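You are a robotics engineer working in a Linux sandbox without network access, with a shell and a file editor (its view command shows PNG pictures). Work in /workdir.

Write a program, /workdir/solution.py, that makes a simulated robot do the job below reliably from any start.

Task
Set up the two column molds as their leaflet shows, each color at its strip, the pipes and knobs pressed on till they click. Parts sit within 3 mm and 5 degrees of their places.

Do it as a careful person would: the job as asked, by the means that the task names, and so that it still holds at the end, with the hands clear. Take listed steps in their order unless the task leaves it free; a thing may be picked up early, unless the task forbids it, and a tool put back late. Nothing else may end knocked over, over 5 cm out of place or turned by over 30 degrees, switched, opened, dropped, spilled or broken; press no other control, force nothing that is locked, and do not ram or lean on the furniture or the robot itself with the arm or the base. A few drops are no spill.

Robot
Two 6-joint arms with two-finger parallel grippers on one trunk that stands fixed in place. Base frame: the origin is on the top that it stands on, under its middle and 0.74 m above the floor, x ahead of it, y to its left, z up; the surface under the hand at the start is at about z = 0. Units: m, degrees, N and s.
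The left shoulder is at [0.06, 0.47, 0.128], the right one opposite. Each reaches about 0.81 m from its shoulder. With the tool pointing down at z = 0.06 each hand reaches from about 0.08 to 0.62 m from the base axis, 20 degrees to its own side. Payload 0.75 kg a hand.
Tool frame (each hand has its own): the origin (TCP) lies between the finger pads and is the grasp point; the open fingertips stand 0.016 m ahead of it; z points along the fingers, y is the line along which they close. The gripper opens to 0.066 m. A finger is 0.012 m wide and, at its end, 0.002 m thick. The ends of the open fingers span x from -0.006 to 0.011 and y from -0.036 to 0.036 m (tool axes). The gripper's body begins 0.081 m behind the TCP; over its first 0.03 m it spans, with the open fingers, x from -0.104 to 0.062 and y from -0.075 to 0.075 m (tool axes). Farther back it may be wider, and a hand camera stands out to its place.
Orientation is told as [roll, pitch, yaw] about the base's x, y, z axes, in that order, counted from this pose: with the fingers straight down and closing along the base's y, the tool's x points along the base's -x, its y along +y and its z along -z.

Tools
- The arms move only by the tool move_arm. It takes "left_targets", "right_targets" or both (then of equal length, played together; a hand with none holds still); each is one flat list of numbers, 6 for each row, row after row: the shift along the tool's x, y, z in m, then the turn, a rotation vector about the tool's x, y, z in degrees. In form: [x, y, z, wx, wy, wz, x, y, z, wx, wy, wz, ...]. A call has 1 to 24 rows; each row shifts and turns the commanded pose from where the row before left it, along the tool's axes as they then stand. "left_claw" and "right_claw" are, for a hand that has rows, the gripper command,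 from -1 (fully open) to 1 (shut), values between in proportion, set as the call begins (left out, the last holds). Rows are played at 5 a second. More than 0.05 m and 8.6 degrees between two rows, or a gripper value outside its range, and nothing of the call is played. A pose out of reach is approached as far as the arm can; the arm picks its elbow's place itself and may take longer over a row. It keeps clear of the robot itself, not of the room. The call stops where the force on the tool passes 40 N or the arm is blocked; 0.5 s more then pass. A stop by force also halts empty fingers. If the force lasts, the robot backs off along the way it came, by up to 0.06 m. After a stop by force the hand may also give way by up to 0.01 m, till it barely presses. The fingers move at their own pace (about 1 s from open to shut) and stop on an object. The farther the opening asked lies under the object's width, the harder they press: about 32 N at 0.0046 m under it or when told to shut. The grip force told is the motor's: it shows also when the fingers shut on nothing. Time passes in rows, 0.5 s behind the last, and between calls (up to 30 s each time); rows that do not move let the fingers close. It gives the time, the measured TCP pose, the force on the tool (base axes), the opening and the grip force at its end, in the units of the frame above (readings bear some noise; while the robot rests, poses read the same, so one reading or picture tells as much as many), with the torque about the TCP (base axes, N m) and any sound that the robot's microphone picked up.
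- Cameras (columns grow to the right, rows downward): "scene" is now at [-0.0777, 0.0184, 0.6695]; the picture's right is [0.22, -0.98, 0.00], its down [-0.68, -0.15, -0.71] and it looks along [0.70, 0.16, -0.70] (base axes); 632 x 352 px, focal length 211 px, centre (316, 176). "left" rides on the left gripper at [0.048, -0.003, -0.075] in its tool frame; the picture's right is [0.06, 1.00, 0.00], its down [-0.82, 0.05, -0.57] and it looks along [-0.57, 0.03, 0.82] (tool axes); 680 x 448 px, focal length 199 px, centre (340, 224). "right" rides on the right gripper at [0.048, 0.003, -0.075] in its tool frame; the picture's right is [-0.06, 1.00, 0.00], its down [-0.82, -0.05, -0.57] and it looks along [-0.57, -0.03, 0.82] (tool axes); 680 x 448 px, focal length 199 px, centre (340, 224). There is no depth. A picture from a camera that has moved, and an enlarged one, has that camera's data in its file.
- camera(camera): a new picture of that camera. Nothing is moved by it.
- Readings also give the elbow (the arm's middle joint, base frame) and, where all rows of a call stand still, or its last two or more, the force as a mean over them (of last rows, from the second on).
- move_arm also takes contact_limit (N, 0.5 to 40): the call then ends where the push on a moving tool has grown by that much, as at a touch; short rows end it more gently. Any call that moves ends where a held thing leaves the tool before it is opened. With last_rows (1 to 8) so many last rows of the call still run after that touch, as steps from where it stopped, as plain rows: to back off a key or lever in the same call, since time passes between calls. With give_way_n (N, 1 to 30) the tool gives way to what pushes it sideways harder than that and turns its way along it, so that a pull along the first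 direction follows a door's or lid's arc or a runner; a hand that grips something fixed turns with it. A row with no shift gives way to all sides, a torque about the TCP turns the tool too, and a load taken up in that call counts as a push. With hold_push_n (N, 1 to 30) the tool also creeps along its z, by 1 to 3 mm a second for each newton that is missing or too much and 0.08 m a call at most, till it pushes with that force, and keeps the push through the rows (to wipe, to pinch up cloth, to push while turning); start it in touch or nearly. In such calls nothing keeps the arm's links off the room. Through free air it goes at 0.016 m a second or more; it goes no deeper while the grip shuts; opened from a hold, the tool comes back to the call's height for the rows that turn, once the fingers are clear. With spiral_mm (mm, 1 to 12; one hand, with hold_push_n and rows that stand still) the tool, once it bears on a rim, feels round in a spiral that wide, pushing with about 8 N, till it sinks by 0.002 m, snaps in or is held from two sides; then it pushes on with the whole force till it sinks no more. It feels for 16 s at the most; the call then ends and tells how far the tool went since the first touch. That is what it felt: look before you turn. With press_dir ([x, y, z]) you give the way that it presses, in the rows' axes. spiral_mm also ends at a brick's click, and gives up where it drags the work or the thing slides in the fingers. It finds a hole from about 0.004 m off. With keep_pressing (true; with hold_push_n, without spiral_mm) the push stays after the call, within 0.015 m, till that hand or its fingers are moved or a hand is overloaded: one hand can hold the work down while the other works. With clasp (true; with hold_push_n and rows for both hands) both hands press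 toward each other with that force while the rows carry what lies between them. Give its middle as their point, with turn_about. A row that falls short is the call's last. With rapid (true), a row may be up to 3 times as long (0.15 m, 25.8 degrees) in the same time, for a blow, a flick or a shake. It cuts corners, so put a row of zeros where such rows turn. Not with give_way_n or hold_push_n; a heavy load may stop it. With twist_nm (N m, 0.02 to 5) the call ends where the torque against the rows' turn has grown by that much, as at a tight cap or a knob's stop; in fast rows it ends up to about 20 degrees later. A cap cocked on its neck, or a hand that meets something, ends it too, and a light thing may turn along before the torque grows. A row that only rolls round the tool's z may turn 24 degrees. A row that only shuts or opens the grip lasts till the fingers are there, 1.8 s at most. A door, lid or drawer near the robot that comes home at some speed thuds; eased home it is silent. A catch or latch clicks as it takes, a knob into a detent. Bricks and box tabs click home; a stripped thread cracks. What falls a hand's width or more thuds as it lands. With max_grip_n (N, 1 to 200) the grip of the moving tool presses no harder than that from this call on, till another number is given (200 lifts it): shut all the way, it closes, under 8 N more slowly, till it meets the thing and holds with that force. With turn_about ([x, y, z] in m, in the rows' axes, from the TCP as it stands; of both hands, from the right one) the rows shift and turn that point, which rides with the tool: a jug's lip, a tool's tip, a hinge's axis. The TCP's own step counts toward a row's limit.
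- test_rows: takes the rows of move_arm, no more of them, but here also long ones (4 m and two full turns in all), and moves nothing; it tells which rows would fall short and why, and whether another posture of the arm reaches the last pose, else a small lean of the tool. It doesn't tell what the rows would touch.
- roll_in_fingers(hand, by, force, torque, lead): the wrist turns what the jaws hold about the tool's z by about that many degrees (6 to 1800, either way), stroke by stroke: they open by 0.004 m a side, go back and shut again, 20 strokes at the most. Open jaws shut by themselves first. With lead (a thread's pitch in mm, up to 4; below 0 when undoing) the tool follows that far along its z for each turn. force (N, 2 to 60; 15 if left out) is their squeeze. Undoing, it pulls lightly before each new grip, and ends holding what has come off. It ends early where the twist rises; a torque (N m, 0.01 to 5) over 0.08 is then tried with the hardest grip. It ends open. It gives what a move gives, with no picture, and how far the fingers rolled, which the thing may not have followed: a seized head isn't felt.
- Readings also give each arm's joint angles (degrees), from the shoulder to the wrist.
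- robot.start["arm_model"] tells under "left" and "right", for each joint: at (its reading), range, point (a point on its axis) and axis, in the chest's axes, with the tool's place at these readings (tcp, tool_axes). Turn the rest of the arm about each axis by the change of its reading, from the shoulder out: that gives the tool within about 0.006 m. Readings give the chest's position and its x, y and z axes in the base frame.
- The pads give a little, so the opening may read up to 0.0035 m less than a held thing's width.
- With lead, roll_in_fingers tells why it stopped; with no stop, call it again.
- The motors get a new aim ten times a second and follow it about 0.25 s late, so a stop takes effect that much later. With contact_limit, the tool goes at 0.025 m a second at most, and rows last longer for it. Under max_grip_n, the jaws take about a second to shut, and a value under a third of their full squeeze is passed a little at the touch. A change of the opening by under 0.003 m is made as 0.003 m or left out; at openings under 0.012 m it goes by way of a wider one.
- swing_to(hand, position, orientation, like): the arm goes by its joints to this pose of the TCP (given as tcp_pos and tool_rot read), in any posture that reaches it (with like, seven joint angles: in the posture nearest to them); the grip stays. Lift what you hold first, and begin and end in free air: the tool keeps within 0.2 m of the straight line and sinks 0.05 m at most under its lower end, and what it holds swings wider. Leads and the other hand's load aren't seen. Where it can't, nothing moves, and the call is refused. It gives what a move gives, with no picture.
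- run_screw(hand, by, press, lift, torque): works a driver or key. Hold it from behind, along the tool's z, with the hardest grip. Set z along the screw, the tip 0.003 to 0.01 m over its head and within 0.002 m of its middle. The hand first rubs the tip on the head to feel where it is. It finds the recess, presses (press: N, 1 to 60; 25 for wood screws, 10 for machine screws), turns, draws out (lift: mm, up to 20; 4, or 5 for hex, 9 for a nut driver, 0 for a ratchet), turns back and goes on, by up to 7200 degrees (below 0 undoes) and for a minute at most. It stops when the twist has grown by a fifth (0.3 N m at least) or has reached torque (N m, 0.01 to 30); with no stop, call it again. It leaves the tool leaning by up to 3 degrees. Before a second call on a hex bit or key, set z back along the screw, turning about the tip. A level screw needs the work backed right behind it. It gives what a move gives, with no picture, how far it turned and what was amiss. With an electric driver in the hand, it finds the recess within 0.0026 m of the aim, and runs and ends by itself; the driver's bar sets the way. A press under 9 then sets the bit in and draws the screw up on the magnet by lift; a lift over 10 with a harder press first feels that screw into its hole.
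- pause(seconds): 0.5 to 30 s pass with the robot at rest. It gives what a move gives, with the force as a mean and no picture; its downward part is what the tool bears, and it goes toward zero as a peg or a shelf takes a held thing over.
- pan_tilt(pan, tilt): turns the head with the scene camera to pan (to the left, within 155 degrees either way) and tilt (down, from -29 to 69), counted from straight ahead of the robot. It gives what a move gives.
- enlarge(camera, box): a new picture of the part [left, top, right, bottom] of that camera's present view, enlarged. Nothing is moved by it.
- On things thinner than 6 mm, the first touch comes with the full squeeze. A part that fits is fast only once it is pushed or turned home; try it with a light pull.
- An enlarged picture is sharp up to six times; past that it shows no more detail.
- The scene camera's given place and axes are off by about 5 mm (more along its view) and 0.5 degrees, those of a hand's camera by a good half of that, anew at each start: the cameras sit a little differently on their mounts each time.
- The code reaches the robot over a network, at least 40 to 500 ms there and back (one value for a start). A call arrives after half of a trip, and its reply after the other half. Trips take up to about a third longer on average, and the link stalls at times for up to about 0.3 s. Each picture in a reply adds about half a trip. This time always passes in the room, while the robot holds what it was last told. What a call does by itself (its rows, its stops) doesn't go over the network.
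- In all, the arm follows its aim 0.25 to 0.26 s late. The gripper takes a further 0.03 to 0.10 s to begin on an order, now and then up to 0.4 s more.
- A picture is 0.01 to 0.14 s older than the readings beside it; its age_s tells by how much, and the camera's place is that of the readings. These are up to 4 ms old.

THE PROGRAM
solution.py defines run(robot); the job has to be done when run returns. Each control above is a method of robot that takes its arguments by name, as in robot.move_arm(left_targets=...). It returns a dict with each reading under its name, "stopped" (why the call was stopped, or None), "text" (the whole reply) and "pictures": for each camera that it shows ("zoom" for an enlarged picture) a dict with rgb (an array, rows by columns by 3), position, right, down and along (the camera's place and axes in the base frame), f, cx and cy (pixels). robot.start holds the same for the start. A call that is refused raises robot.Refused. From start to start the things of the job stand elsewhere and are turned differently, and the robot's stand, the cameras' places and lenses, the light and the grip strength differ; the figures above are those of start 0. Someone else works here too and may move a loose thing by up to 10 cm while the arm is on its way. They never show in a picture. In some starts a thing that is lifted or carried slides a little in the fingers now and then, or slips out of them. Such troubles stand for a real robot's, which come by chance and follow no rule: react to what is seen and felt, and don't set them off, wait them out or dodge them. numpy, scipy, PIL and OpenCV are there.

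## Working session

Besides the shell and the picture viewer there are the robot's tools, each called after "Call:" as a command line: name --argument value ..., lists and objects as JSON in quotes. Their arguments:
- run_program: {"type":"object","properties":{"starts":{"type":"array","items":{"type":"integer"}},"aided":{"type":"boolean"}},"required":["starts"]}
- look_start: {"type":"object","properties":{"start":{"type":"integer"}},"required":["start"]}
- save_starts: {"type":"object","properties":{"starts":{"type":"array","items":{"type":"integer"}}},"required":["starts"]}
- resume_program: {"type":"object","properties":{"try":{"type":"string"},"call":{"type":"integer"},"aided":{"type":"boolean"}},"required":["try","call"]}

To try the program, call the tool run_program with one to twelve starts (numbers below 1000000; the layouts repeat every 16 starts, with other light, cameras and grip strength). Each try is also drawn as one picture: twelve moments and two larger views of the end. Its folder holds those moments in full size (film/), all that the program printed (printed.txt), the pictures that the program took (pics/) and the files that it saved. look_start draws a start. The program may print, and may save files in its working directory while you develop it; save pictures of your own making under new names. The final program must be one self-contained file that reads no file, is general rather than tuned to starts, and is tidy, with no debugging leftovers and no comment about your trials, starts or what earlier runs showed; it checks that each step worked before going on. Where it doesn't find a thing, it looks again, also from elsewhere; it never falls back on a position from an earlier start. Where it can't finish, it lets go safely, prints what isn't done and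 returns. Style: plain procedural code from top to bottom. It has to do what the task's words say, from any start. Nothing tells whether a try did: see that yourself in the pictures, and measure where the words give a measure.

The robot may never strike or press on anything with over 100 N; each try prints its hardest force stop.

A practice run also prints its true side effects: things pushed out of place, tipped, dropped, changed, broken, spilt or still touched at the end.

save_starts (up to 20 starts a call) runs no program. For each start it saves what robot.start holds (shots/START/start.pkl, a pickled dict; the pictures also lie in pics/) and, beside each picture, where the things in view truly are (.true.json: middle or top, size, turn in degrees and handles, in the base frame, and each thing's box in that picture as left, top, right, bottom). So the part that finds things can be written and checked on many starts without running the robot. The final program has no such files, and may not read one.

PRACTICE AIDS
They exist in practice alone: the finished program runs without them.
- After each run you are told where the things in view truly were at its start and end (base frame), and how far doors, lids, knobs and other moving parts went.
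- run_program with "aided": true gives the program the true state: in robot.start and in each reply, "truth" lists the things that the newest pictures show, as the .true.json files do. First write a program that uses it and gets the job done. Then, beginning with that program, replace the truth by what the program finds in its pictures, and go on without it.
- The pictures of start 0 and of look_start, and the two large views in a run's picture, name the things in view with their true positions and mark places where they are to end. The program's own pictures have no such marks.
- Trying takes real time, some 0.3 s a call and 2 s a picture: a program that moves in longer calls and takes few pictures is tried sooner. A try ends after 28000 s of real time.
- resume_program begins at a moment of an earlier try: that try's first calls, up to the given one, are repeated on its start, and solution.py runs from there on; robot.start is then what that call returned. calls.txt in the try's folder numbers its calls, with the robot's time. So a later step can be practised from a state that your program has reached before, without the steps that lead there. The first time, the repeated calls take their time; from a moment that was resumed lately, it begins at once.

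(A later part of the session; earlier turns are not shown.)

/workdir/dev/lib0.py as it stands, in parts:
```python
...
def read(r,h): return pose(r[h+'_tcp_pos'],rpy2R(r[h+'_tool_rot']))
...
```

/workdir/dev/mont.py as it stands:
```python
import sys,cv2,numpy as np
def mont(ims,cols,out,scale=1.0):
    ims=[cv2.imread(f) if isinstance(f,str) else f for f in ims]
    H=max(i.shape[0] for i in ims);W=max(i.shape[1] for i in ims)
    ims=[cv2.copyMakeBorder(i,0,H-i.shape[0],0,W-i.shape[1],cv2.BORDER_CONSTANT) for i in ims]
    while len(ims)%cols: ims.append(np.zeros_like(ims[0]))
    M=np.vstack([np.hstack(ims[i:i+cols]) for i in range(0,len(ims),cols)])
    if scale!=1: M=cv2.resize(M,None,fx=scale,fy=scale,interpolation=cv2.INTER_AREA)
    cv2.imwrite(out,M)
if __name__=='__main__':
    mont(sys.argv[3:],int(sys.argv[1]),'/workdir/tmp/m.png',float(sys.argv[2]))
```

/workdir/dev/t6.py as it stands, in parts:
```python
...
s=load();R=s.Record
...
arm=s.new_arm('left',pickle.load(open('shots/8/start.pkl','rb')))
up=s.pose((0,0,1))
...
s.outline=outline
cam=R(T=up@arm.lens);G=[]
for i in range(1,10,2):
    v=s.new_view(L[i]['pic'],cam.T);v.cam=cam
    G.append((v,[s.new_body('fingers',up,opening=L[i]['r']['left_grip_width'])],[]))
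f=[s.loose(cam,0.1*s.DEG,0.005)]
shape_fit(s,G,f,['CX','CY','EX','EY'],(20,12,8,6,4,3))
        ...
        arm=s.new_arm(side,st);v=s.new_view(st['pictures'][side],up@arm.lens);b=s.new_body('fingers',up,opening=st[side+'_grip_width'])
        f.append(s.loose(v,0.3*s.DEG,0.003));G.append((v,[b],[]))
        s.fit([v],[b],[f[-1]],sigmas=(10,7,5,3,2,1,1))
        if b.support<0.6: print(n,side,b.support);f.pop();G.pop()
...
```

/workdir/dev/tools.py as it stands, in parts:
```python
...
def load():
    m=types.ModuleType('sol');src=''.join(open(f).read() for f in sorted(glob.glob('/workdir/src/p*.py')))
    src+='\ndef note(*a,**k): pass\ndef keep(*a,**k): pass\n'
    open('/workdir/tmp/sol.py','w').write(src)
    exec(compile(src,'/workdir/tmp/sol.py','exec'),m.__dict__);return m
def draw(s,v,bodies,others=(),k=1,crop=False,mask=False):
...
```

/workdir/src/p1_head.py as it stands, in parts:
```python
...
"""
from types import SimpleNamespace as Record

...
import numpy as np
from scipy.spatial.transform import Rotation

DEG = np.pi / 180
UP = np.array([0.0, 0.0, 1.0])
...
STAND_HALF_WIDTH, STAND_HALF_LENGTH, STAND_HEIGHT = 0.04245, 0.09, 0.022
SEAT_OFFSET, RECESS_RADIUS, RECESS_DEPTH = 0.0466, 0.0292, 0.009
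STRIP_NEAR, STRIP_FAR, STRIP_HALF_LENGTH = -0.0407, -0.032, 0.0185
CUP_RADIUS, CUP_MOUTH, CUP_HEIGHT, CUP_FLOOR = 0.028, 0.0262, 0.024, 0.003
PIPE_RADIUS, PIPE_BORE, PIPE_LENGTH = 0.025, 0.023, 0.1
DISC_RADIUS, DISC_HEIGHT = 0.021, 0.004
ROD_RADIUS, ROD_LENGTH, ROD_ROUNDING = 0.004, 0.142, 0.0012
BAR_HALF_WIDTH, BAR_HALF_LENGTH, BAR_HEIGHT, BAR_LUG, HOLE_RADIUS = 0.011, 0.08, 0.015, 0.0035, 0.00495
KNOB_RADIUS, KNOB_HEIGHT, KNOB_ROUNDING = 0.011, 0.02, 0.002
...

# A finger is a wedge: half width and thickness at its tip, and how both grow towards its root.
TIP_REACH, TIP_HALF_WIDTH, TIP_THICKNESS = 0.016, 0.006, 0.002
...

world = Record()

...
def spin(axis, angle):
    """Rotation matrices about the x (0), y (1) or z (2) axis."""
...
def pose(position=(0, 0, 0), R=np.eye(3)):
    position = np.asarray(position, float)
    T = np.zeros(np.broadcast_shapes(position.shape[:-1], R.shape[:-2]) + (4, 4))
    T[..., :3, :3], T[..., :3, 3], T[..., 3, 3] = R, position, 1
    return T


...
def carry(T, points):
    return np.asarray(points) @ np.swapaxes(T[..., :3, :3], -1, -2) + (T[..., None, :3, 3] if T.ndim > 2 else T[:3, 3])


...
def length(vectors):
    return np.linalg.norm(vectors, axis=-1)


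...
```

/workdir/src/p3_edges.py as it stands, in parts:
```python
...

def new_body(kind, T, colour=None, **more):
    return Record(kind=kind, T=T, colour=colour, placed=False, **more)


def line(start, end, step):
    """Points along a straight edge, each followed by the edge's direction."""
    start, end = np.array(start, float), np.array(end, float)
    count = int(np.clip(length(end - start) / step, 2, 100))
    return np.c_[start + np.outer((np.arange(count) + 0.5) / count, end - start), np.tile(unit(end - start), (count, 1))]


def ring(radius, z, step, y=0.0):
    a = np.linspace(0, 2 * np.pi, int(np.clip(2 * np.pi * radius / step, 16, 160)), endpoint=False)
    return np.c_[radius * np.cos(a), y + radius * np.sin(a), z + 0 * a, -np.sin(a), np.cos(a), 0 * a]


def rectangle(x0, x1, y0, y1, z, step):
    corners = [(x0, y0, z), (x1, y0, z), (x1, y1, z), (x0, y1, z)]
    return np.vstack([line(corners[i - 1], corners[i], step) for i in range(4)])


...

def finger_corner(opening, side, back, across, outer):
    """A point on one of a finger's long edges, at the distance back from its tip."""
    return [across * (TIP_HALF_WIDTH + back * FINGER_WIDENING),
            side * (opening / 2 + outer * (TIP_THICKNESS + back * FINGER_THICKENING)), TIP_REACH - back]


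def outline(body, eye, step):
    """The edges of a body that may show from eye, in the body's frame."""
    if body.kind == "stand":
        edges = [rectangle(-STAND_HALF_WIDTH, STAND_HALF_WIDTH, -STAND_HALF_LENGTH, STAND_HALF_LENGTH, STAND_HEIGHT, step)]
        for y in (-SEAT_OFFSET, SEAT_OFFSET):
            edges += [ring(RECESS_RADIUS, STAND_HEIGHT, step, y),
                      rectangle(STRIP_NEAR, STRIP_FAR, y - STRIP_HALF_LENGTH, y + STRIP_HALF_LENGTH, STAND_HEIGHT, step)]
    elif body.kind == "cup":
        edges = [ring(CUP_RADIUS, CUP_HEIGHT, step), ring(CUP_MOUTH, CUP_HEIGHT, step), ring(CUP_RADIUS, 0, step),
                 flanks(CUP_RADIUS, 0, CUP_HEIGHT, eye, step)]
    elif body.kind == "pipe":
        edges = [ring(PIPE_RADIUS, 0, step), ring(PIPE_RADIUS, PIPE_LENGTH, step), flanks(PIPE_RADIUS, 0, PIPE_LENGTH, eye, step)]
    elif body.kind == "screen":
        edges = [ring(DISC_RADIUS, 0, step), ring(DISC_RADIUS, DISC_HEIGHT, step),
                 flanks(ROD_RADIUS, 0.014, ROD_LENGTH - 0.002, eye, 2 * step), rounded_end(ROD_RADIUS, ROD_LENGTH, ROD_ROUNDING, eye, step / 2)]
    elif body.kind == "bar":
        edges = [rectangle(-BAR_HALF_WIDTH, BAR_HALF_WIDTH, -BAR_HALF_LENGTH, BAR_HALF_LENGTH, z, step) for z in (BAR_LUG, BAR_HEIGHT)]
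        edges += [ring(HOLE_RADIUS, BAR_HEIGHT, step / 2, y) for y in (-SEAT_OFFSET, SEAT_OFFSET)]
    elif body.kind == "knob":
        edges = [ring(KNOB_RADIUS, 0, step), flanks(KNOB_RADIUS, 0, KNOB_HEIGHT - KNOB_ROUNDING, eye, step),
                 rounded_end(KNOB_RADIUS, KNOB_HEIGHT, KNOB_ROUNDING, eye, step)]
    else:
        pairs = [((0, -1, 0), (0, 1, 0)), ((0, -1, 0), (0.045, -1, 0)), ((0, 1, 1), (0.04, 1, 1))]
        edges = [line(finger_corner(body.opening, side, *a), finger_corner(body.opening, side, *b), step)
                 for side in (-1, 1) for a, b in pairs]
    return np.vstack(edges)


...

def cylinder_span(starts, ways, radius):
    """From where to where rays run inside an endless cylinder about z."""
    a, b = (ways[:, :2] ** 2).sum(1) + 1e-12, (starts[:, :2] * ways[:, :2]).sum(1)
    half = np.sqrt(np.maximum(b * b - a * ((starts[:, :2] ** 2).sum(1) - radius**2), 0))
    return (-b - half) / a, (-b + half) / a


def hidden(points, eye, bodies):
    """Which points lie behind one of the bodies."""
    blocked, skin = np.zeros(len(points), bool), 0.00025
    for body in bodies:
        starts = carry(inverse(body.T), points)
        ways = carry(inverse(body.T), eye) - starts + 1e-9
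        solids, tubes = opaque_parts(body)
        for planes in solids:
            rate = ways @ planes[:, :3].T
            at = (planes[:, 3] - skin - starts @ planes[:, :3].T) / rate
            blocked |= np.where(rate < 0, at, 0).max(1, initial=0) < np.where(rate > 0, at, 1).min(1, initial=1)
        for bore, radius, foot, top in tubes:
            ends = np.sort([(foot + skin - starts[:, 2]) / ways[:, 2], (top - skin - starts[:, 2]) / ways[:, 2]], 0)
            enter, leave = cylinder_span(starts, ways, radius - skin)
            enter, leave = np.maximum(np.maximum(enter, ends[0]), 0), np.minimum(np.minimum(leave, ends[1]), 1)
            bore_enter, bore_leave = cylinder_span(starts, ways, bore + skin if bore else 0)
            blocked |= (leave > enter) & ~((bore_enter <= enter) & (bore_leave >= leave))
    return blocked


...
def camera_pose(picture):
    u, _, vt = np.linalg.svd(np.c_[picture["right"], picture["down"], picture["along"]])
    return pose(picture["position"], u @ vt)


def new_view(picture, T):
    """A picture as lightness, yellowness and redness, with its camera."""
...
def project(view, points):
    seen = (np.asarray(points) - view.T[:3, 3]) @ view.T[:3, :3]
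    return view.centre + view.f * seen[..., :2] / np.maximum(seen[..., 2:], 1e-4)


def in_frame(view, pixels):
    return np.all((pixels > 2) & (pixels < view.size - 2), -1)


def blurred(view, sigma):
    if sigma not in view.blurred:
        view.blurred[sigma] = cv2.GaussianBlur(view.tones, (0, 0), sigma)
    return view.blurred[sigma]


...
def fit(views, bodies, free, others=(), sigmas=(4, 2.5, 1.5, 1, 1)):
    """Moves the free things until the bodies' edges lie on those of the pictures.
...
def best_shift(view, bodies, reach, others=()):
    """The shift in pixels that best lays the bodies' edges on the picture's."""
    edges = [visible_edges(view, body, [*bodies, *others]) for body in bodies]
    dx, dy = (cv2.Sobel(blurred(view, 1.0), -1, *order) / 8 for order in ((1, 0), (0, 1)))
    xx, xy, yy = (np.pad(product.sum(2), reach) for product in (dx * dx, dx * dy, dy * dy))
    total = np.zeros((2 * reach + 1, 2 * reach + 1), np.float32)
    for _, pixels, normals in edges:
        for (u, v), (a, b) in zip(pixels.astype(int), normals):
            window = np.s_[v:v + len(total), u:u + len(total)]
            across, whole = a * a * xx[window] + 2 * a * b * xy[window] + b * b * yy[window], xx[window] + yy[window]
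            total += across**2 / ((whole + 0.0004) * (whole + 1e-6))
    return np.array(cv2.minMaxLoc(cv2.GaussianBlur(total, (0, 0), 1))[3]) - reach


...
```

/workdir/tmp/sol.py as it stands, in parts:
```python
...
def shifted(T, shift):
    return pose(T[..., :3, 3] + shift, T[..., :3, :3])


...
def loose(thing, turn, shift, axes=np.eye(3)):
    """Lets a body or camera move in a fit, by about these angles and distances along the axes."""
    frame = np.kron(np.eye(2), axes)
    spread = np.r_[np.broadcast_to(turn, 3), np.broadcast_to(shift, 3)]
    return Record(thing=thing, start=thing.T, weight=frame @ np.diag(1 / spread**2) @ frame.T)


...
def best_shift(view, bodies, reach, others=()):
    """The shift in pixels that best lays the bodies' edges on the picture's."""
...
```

```bash
cd /workdir; python3 - <<'E'
t=open('dev/t6.py').read()
t=t.replace("cam=R(T=up@arm.lens);G=[]","""cam=R(T=up@arm.lens);G=[]
def dark(v):
    g=v.tones[...,0];v.tones=np.dstack([np.clip(np.exp(g)/np.exp(np.percentile(g,80)),0.33,0.6)*4,0*g,0*g]).astype(np.float32)
def init(v,b,cam):
    d=s.best_shift(v,[b],int(v.f*0.1));cam.T=s.shifted(cam.T,-cam.T[:3,:2]@d*0.1/v.f)""")
t=t.replace("v.cam=cam\n","v.cam=cam;dark(v)\n").replace("f=[s.loose(cam,0.1*s.DEG,0.005)]","f=[s.loose(cam,0.03*s.DEG,0.005)];init(G[0][0],G[0][1][0],cam)")
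t=t.replace("G.append((v,[b],[]))\n        s.fit","G.append((v,[b],[]));dark(v);init(v,b,v)\n        s.fit").replace("sigmas=(10,7,5,3,2,1,1)","sigmas=(4,3,2,1,1)")
open('dev/t6.py','w').write(t)
E
python3 dev/t6.py
```

```text
med 0.195 {'CX': -18.31, 'CY': 4.42, 'EX': 14.02, 'EY': 17.16}
med 0.193 {'CX': -18.49, 'CY': 4.44, 'EX': 13.97, 'EY': 17.21, 'BX': 7.4, 'DY': 1.24}
[-0.055  0.     0.004  6.423  1.227 -5.531]
[-0.01   0.057 -0.011 -0.58   0.263 -0.251] [0.09  0.074 0.145 3.193 1.708 2.922]
med 0.143 {'CX': -17.78, 'CY': 4.42, 'EX': 14.77, 'EY': 17.04, 'BX': 7.87, 'DY': 1.64, 'AX': -1.85, 'AZ': 14.68, 'BZ': 14.63}
[-0.011  0.009 -0.012  0.137  0.261 -0.105] [0.099 0.083 0.152 3.18  1.711 2.938]
```

View /workdir/tmp/m.png

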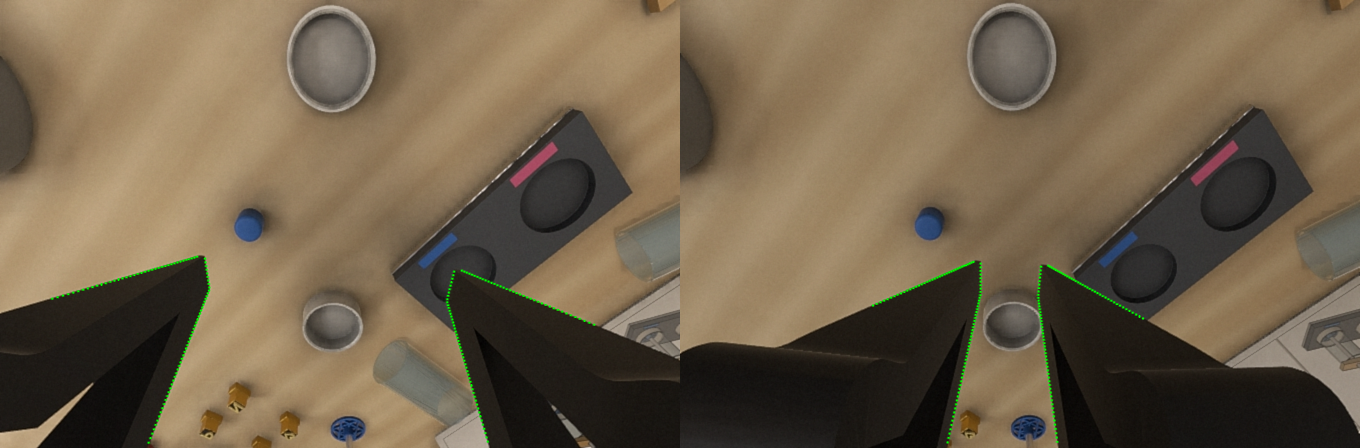

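```bash
cd /workdir; python3 - <<'E'
s=open('src/p1_head.py').read()
a=s.index("# A finger is a wedge");b=s.index("world = Record()")
s=s[:a]+'''# Corners of a finger in tool axes, y counted outward from the opening: four at the tip, four at the root.
FINGER = np.array([[-0.0019, 0.0, 0.0147], [0.0079, 0.0, 0.0147], [-0.0019, 0.0015, 0.0147], [0.0079, 0.0015, 0.0147],
                   [-0.024, 0.0061, -0.046], [0.02, 0.0061, -0.046], [-0.02, 0.0285, -0.046], [0.0199, 0.0285, -0.046]])
FINGER_CARRIAGE = ([-0.025, 0.0, -0.08], [0.024, 0.029, -0.042])
FINGER_RAIL = ([-0.038, -0.075, -0.1], [0.03, 0.075, -0.078])

'''+s[b:]
s=s.replace("from scipy.spatial.transform import Rotation","from scipy import ndimage\nfrom scipy.optimize import least_squares\nfrom scipy.spatial import ConvexHull\nfrom scipy.spatial.transform import Rotation")
s=s.replace("from types import","from functools import lru_cache\nfrom itertools import product\nfrom types import")
open('src/p1_head.py','w').write(s)
s=open('src/p3_edges.py').read()
a=s.index("def finger_corner");b=s.index("def outline")
s=s[:a]+'''def box_corners(low, high):
    return np.array(list(product(*zip(low, high))))


def on_both_fingers(points, opening):
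    return [(points + [0, opening / 2, 0]) * [1, side, 1] for side in (-1, 1)]


'''+s[b:]
a=s.index("        pairs = [((0, -1, 0)");b=s.index("def cylinder_span")
s=s[:a]+'''        edges = [line(corner[a], corner[a] + share * (corner[b] - corner[a]), step)
                 for corner in on_both_fingers(FINGER, body.opening) for a, b, share in ((0, 1, 1), (0, 4, 0.7), (3, 7, 0.55))]
    return np.vstack(edges)


@lru_cache(maxsize=64)
def opaque_parts(kind, opening):
    """What of a body blocks the view: convex solids as planes, and tubes as (bore, radius, foot, top)."""
    spare = box_corners([-0.001, 0, 0], [0.001, 0.001, 0.001])
    solids, tubes = {
        "stand": ([box_corners([-STAND_HALF_WIDTH, -STAND_HALF_LENGTH, 0], [STAND_HALF_WIDTH, STAND_HALF_LENGTH, STAND_HEIGHT])], []),
        "cup": ([], [(CUP_MOUTH - 0.001, CUP_RADIUS, 0, CUP_HEIGHT), (0, CUP_RADIUS, 0, CUP_FLOOR)]),
        "pipe": ([], []),
        "screen": ([], [(0, DISC_RADIUS, 0, DISC_HEIGHT), (0, ROD_RADIUS, 0, ROD_LENGTH - ROD_ROUNDING)]),
        "bar": ([box_corners([-BAR_HALF_WIDTH, -BAR_HALF_LENGTH, BAR_LUG], [BAR_HALF_WIDTH, BAR_HALF_LENGTH, BAR_HEIGHT])], []),
        "knob": ([], [(0, KNOB_RADIUS, 0, KNOB_HEIGHT - KNOB_ROUNDING)]),
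        "fingers": ([*on_both_fingers((FINGER[:, None] + spare).reshape(-1, 3), opening),
                     *on_both_fingers(box_corners(*FINGER_CARRIAGE), opening), box_corners(*FINGER_RAIL)], []),
    }[kind]
    return [np.unique(ConvexHull(corners).equations.round(6), axis=0) for corners in solids], tubes


'''+s[b:]
s=s.replace("solids, tubes = opaque_parts(body)","solids, tubes = opaque_parts(body.kind, round(body.opening, 4))")
s=s.replace("at = (planes[:, 3] - skin - starts @ planes[:, :3].T) / rate","at = -(planes[:, 3] + skin + starts @ planes[:, :3].T) / rate")
s=s.replace("def new_body(kind, T, colour=None, **more):\n    return Record(kind=kind, T=T, colour=colour, placed=False, **more)","def new_body(kind, T, colour=None, opening=0.0):\n    return Record(kind=kind, T=T, colour=colour, opening=opening, placed=False)")
s=s.replace("(np.pad(product.sum(2), reach) for product in","(np.pad(moment.sum(2), reach) for moment in")
open('src/p3_edges.py','w').write(s)
E
cat > src/p4_find.py <<'E'


# ---------------------------------------------------------------- finding things


@lru_cache(maxsize=None)
def surface(kind):
    """Points on the outside of a body."""
    def rings(radius, heights):
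        return np.vstack([ring(radius, z, 0.012)[:, :3] for z in heights])

    def slab(half_width, half_length, heights):
        return np.vstack([rectangle(-half_width, half_width, -half_length, half_length, z, 0.008)[:, :3] for z in heights])

    return {
        "stand": slab(STAND_HALF_WIDTH, STAND_HALF_LENGTH, (0, STAND_HEIGHT)),
        "cup": rings(CUP_RADIUS, (0, CUP_HEIGHT)),
        "pipe": rings(PIPE_RADIUS, np.linspace(0, PIPE_LENGTH, 5)),
        "screen": np.vstack([rings(DISC_RADIUS, (0, DISC_HEIGHT)), rings(ROD_RADIUS, np.linspace(0.02, ROD_LENGTH, 9))[::4]]),
        "bar": slab(BAR_HALF_WIDTH, BAR_HALF_LENGTH, (0, BAR_HEIGHT)),
        "knob": rings(KNOB_RADIUS, (0, KNOB_HEIGHT)),
    }[kind]


def middle_of(body):
    return carry(body.T, [0, 0, surface(body.kind)[:, 2].max() / 2])


def rest_poses(kind):
    """The ways a part can rest on the table, the usual one first, with its middle over the origin."""
    tips = {"stand": [0], "cup": [0, 180, 90], "pipe": [90, 0], "screen": [0, 97], "bar": [0, 180, 90], "knob": [0, 90, 180]}[kind]
    poses = []
    for tip in tips:
        R = spin(1, tip * DEG)
        middle = middle_of(new_body(kind, pose(R=R)))
        poses.append(pose([-middle[0], -middle[1], -(surface(kind) @ R.T)[:, 2].min()], R))
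    return poses


def looks_same_turned(kind, T):
    return kind not in ("stand", "bar") and abs(T[2, 2]) > 0.9


def colour_marks(kind, colour):
    """Groups of points of a body, each with the colour that shows there."""
    points = surface(kind)
    if kind == "stand":
        strips = [[(STRIP_NEAR + STRIP_FAR) / 2, side * SEAT_OFFSET + y, STAND_HEIGHT] for side in (-1, 1) for y in (-0.013, 0, 0.013)]
        return [("dark", points[points[:, 0] > -0.03][::3] * [0.85, 0.93, 1]), ("strip", np.array(strips))]
    if kind == "screen":
        return [(colour, np.vstack([ring(DISC_RADIUS - 0.002, 0.002, 1)[:, :3], ring(0.004, 0.006, 1)[::2, :3]]))]
    middle = points.mean(0)
    return [(colour, middle + (points - middle) * ([0.6, 0.95, 0.6] if kind == "bar" else [0.75, 0.75, 0.88]))]


def ramp(values, start, full):
    return np.clip((values - start) / (full - start), 0, 1)


def on_table(view, pixels, z=0.0):
    """Where the rays through these pixels meet a level plane."""
    rays = np.concatenate([(pixels - view.centre) / view.f, np.ones(pixels.shape[:-1] + (1,))], -1) @ view.T[:3, :3].T
    return view.T[:3, 3] + rays * ((z - view.T[2, 3]) / np.minimum(rays[..., 2], -1e-3))[..., None]


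def colour_maps(view):
    """For each colour of the kit, how much each pixel has it, judged against the table's wood."""
    if not hasattr(view, "colours"):
        tones = blurred(view, 0.7)
        places = on_table(view, np.moveaxis(np.mgrid[:view.size[1]:4, :view.size[0]:4][::-1], 0, -1))
        near = (places[..., 0] > 0) & (places[..., 0] < 0.55) & (np.abs(places[..., 1] - 0.1) < 0.45)
        samples = tones[::4, ::4][near] if near.sum() > 300 else tones[::4, ::4].reshape(-1, 3)
        samples = samples[samples[:, 0] > np.percentile(samples[:, 0], 90) - 0.6]
        wood = np.median(samples[samples[:, 1] > np.percentile(samples[:, 1], 80) - 0.12], 0)
        light, yellow, red = np.moveaxis(tones - wood, 2, 0)
        view.colours = {
            "blue": ramp(yellow, -0.4, -0.55) * ramp(red, -0.15, -0.28),
            "pink": ramp(red, 0.12, 0.24) * ramp(yellow, 0.1, -0.02),
            "grey": ramp(yellow, -0.07, -0.13) * ramp(yellow, -0.6, -0.45) * ramp(red, 0.04, -0.01) * ramp(light, -0.75, -0.5),
            "tan": ramp(yellow, 0.05, 0.12) * ramp(yellow, 0.55, 0.4) * ramp(red, 0.3, 0.22),
            "dark": ramp(light, -0.4, -0.65) * ramp(yellow, -0.08, -0.16),
            "wood": ramp(np.abs(yellow), 0.16, 0.1) * ramp(np.abs(red), 0.13, 0.08) * ramp(light, -0.8, -0.6),
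        }
        view.colours["strip"] = np.maximum(view.colours["blue"], view.colours["pink"])
    return view.colours


def sample(view, image, points):
    """The image's values where these points show; zero outside of it."""
    pixels = project(view, points)
    u, v = np.moveaxis(np.clip(pixels, 0, view.size - 1).astype(int), -1, 0)
    return image[v, u] * in_frame(view, pixels)


def colour_score(view, kind, colour, T, unclaimed=1):
    """How well the picture has a body's colours if the body is at these poses."""
    scores = [sample(view, colour_maps(view)[name] * unclaimed, carry(T, points)).mean(-1) for name, points in colour_marks(kind, colour)]
    return np.prod(scores, 0) ** (1 / len(scores))


def silhouettes(view, bodies, margin):
    """The pixels that the bodies cover, and those within margin pixels of them."""
    mask = np.zeros(view.size[::-1], np.uint8)
    for body in bodies:
        points = surface(body.kind)
        pieces = [points[points[:, 2] < 0.01], points[points[:, 2] > 0.01]] if body.kind == "screen" else [points]
        for piece in pieces:
            pixels = np.clip(project(view, carry(body.T, piece)), -3000, 3000)
            cv2.fillConvexPoly(mask, cv2.convexHull(pixels.astype(np.int32)), 1)
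    return cv2.dilate(mask, cv2.getStructuringElement(cv2.MORPH_ELLIPSE, (2 * margin + 1,) * 2)) > 0


def guesses(view, kind, colour, known):
    """Likely poses of a part on the table by its colours, the best first."""
    x, y = np.meshgrid(np.arange(0.03, 0.68, 0.004), np.arange(-0.36, 0.58, 0.004))
    places = np.stack([x, y, 0 * x], -1)[x < np.interp(y, world.grid_y, world.backdrop) - 0.008]
    places = places[distance_to(places + 0.01 * UP, known) > 0.006]
    unclaimed = np.where(silhouettes(view, known, 1), 0.3, 1).astype(np.float32)
    name, marks = colour_marks(kind, colour)[0]
    nearby = cv2.dilate(cv2.blur(colour_maps(view)[name] * unclaimed, (3, 3)), np.ones((5, 5)))
    found = []
    for rank, rest in enumerate(rest_poses(kind)):
        turns = [0] if looks_same_turned(kind, rest) else np.arange(0, 360 if kind in ("stand", "screen") else 180, 6) * DEG
        ranked = []
        for turn in turns:
            T = pose(R=spin(2, turn)) @ rest
            probes = carry(T, marks[::len(marks) // 5])
            likely = places[sample(view, nearby, places + probes.mean(0)) > 0.35]
            likely = likely[sample(view, nearby, likely[:, None] + probes).mean(1) > 0.4]
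            poses = shifted(T, likely)
            ranked += zip(colour_score(view, kind, colour, poses, unclaimed) - 0.12 * (rank > 0), likely, poses)
        kept = []
        for score, place, T in sorted(ranked, key=lambda entry: -entry[0]):
            if score < 0.3 or len(kept) == 4:
                break
            if all(length(place - other) > 0.03 for other in kept):
                kept.append(place)
                found.append((score, T))
    return [T for _, T in sorted(found, key=lambda entry: -entry[0])]


def fit_on_table(view, body, others, reach, give=0.0):
    """Fits a body that rests within reach of its pose. give is how far the camera may be off in height."""
    middle = middle_of(body)
    reach = int(reach * view.f / length(middle - view.T[:3, 3])) + 1
    pixel = project(view, middle) + best_shift(view, [body], reach, others)
    body.T = shifted(body.T, on_table(view, pixel, middle[2]) - middle)
    freedom = loose(body, [1e-5 + give, 1e-5 + give, 10 * DEG], [0.01, 0.01, 1e-5 + give])
    fit([view], [body], [freedom], others, sigmas=(6, 4, 2.5, 1.5, 1, 1))


def map_surroundings(view, known):
    """Notes where the table ends, at the leaflets and the wall, and what else lies on it."""
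    places = np.stack([*np.meshgrid(world.grid_x, world.grid_y, indexing="ij"), np.zeros((len(world.grid_x), len(world.grid_y)))], -1)
    wood = sample(view, colour_maps(view)["wood"], places) > 0.5
    bare = ndimage.binary_opening(wood, np.ones((3, 3)))
    labels, _ = ndimage.label(bare)
    bare = np.isin(labels, np.flatnonzero(np.bincount(labels.ravel())[1:] > 300) + 1)
    ends = np.where(bare, places[..., 0], -1).max(0)
    world.backdrop = ndimage.grey_erosion(ndimage.grey_closing(ends, 41, mode="nearest"), 5)
    world.wall = np.median(np.where(bare, places[..., 1], -1).max(1)[(world.grid_x > 0.25) & (world.grid_x < 0.55)])
    unexplained = sample(view, ~silhouettes(view, known, 5), places) & (places[..., 0] < world.backdrop)
    clutter = ndimage.binary_opening(~wood & unexplained, np.ones((2, 2)))
    world.clutter = ndimage.distance_transform_edt(~clutter) * (world.grid_x[1] - world.grid_x[0])
E
cat > src/p5_plan.py <<'E'


# ---------------------------------------------------------------- keeping clear


def distance_to(points, bodies):
    """Distance from each point to the nearest of the bodies, taken as solid; below zero inside."""
    nearest = np.ones(points.shape[:-1])
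    for body in bodies:
        local = (points - body.T[:3, 3]) @ body.T[:3, :3]
        if body.kind in ("stand", "bar"):
            size = surface(body.kind).max(0)
            pieces = [np.abs(local - UP * size[2] / 2) - size * [1, 1, 0.5]]
        else:
            cylinders = {"cup": [(CUP_RADIUS, CUP_HEIGHT)], "pipe": [(PIPE_RADIUS, PIPE_LENGTH)], "knob": [(KNOB_RADIUS, KNOB_HEIGHT)],
                         "screen": [(DISC_RADIUS, DISC_HEIGHT), (ROD_RADIUS + 0.002, ROD_LENGTH)]}[body.kind]
            radial = np.hypot(local[..., 0], local[..., 1])
            pieces = [np.stack([radial - radius, np.abs(local[..., 2] - height / 2) - height / 2], -1) for radius, height in cylinders]
        for beyond in pieces:
            nearest = np.minimum(nearest, length(np.maximum(beyond, 0)) + np.minimum(beyond.max(-1), 0))
    return nearest
E
cat > dev/t7.py <<'E'
from tools import *
import time
s=load();R=s.Record;w=s.world
w.grid_x=np.arange(-0.1,0.8,0.004);w.grid_y=np.arange(-0.6,0.76,0.004)
ims=[]
KIND={'cup':'cup','pipe':'pipe','screen':'screen','bar':'bar','knob':'knob','stand':'stand'}
for n in (1,3,4,13,14):
    L=pickle.load(open(f'runs/007_start{n}/log.pkl','rb'))
    v=s.new_view(L[1]['pic'],s.camera_pose(L[1]['pic']));t0=time.time()
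    s.map_surroundings(s.new_view(L[0]['pic'],v.T),[])
    known=[];out=''
    for kind,col in [('stand',None),('screen','pink'),('screen','blue'),('knob','pink'),('knob','blue'),('bar','tan'),('pipe','grey'),('pipe','grey'),('cup','grey'),('cup','grey')]:
        g=s.guesses(v,kind,col,known)
        if not g: out+=f' {kind} NONE';continue
        b=s.new_body(kind,g[0],col);c=s.colour_score(v,kind,col,b.T);m0=s.middle_of(b)
        s.fit_on_table(v,b,known,0.008);known.append(b);m=s.middle_of(b)
        e=min([np.linalg.norm(m[:2]-t['centre'][:2]) for t in L[0]['r2']['truth'] if t['name'].endswith(kind)]+[1])
        out+=f' {kind} {len(g)} c{c:.2f} s{b.support:.2f} e{e*1000:.0f}/{np.linalg.norm(m-m0)*1000:.0f};'
    print(n,round(time.time()-t0,1),out)
    vv=s.new_view(L[0]['pic'],v.T);s.map_surroundings(vv,known)
    C=s.colour_maps(v);im=np.dstack([C['blue']+C['grey']*.6,C['tan']+C['grey']*.6+C['wood']*.15,C['pink']+C['grey']*.6+C['tan']]).clip(0,1)*255
    cl=np.dstack([np.minimum(w.clutter*5000,200)]*3).astype(np.uint8);cl[w.grid_x[:,None]>w.backdrop]=(0,0,150);cl[:,w.grid_y>w.wall]=(150,0,0)
    ims+=[draw(s,v,known),im.astype(np.uint8),cv2.resize(cl[::-1,::-1],(532,352))]
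mont(ims,3,'tmp/m.png',0.7)
E
python3 dev/t7.py
```

```text
1 3.4  stand 4 c1.00 s0.97 e1000/3; screen 6 c0.96 s0.92 e11/4; screen 6 c0.89 s0.94 e13/1; knob 3 c0.99 s1.00 e10/2; knob 3 c0.99 s1.00 e9/1; bar 12 c0.97 s0.98 e9/3; pipe 8 c1.00 s0.50 e229/11; pipe 8 c1.00 s0.58 e49/14; cup 12 c1.00 s0.93 e12/3; cup 12 c0.99 s0.85 e8/6;
3 3.1  stand 4 c1.00 s0.74 e1000/0; screen 6 c0.89 s0.89 e3/1; screen 6 c0.79 s0.51 e104/19; knob 3 c0.98 s1.00 e4/1; knob 6 c0.93 s0.95 e1/2; bar 12 c0.98 s0.93 e8/1; pipe 8 c0.99 s0.66 e3/3; pipe 8 c0.94 s0.71 e41/8; cup 12 c1.00 s0.91 e1/7; cup 12 c1.00 s0.95 e5/3;
4 3.5  stand 4 c1.00 s0.82 e1000/4; screen 6 c0.95 s0.92 e9/4; screen 6 c0.82 s0.90 e2/3; knob 3 c1.00 s1.00 e5/1; knob 3 c1.00 s1.00 e6/1; bar 12 c0.95 s0.93 e9/6; pipe 8 c1.00 s0.60 e138/8; pipe 8 c1.00 s0.61 e68/2; cup 12 c1.00 s0.57 e262/7; cup 12 c1.00 s0.47 e237/6;
13 3.2  stand 4 c1.00 s0.95 e1000/6; screen 6 c0.98 s0.98 e11/3; screen 6 c0.87 s0.87 e15/1; knob 3 c1.00 s1.00 e6/2; knob 3 c0.94 s1.00 e7/2; bar 12 c0.98 s0.97 e14/8; pipe 8 c1.00 s0.62 e11/8; pipe 8 c0.98 s0.72 e18/8; cup 12 c1.00 s0.86 e4/7; cup 12 c1.00 s0.94 e9/7;
14 3.4  stand 4 c1.00 s0.77 e1000/2; screen 6 c0.96 s1.00 e5/2; screen 6 c0.94 s0.45 e79/4; knob 3 c0.98 s1.00 e2/3; knob 4 c0.86 s1.00 e5/2; bar 12 c0.97 s0.97 e5/2; pipe 8 c1.00 s0.62 e6/4; pipe 8 c1.00 s0.66 e5/4; cup 12 c1.00 s0.85 e4/5; cup 12 c1.00 s0.84 e3/4;
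```

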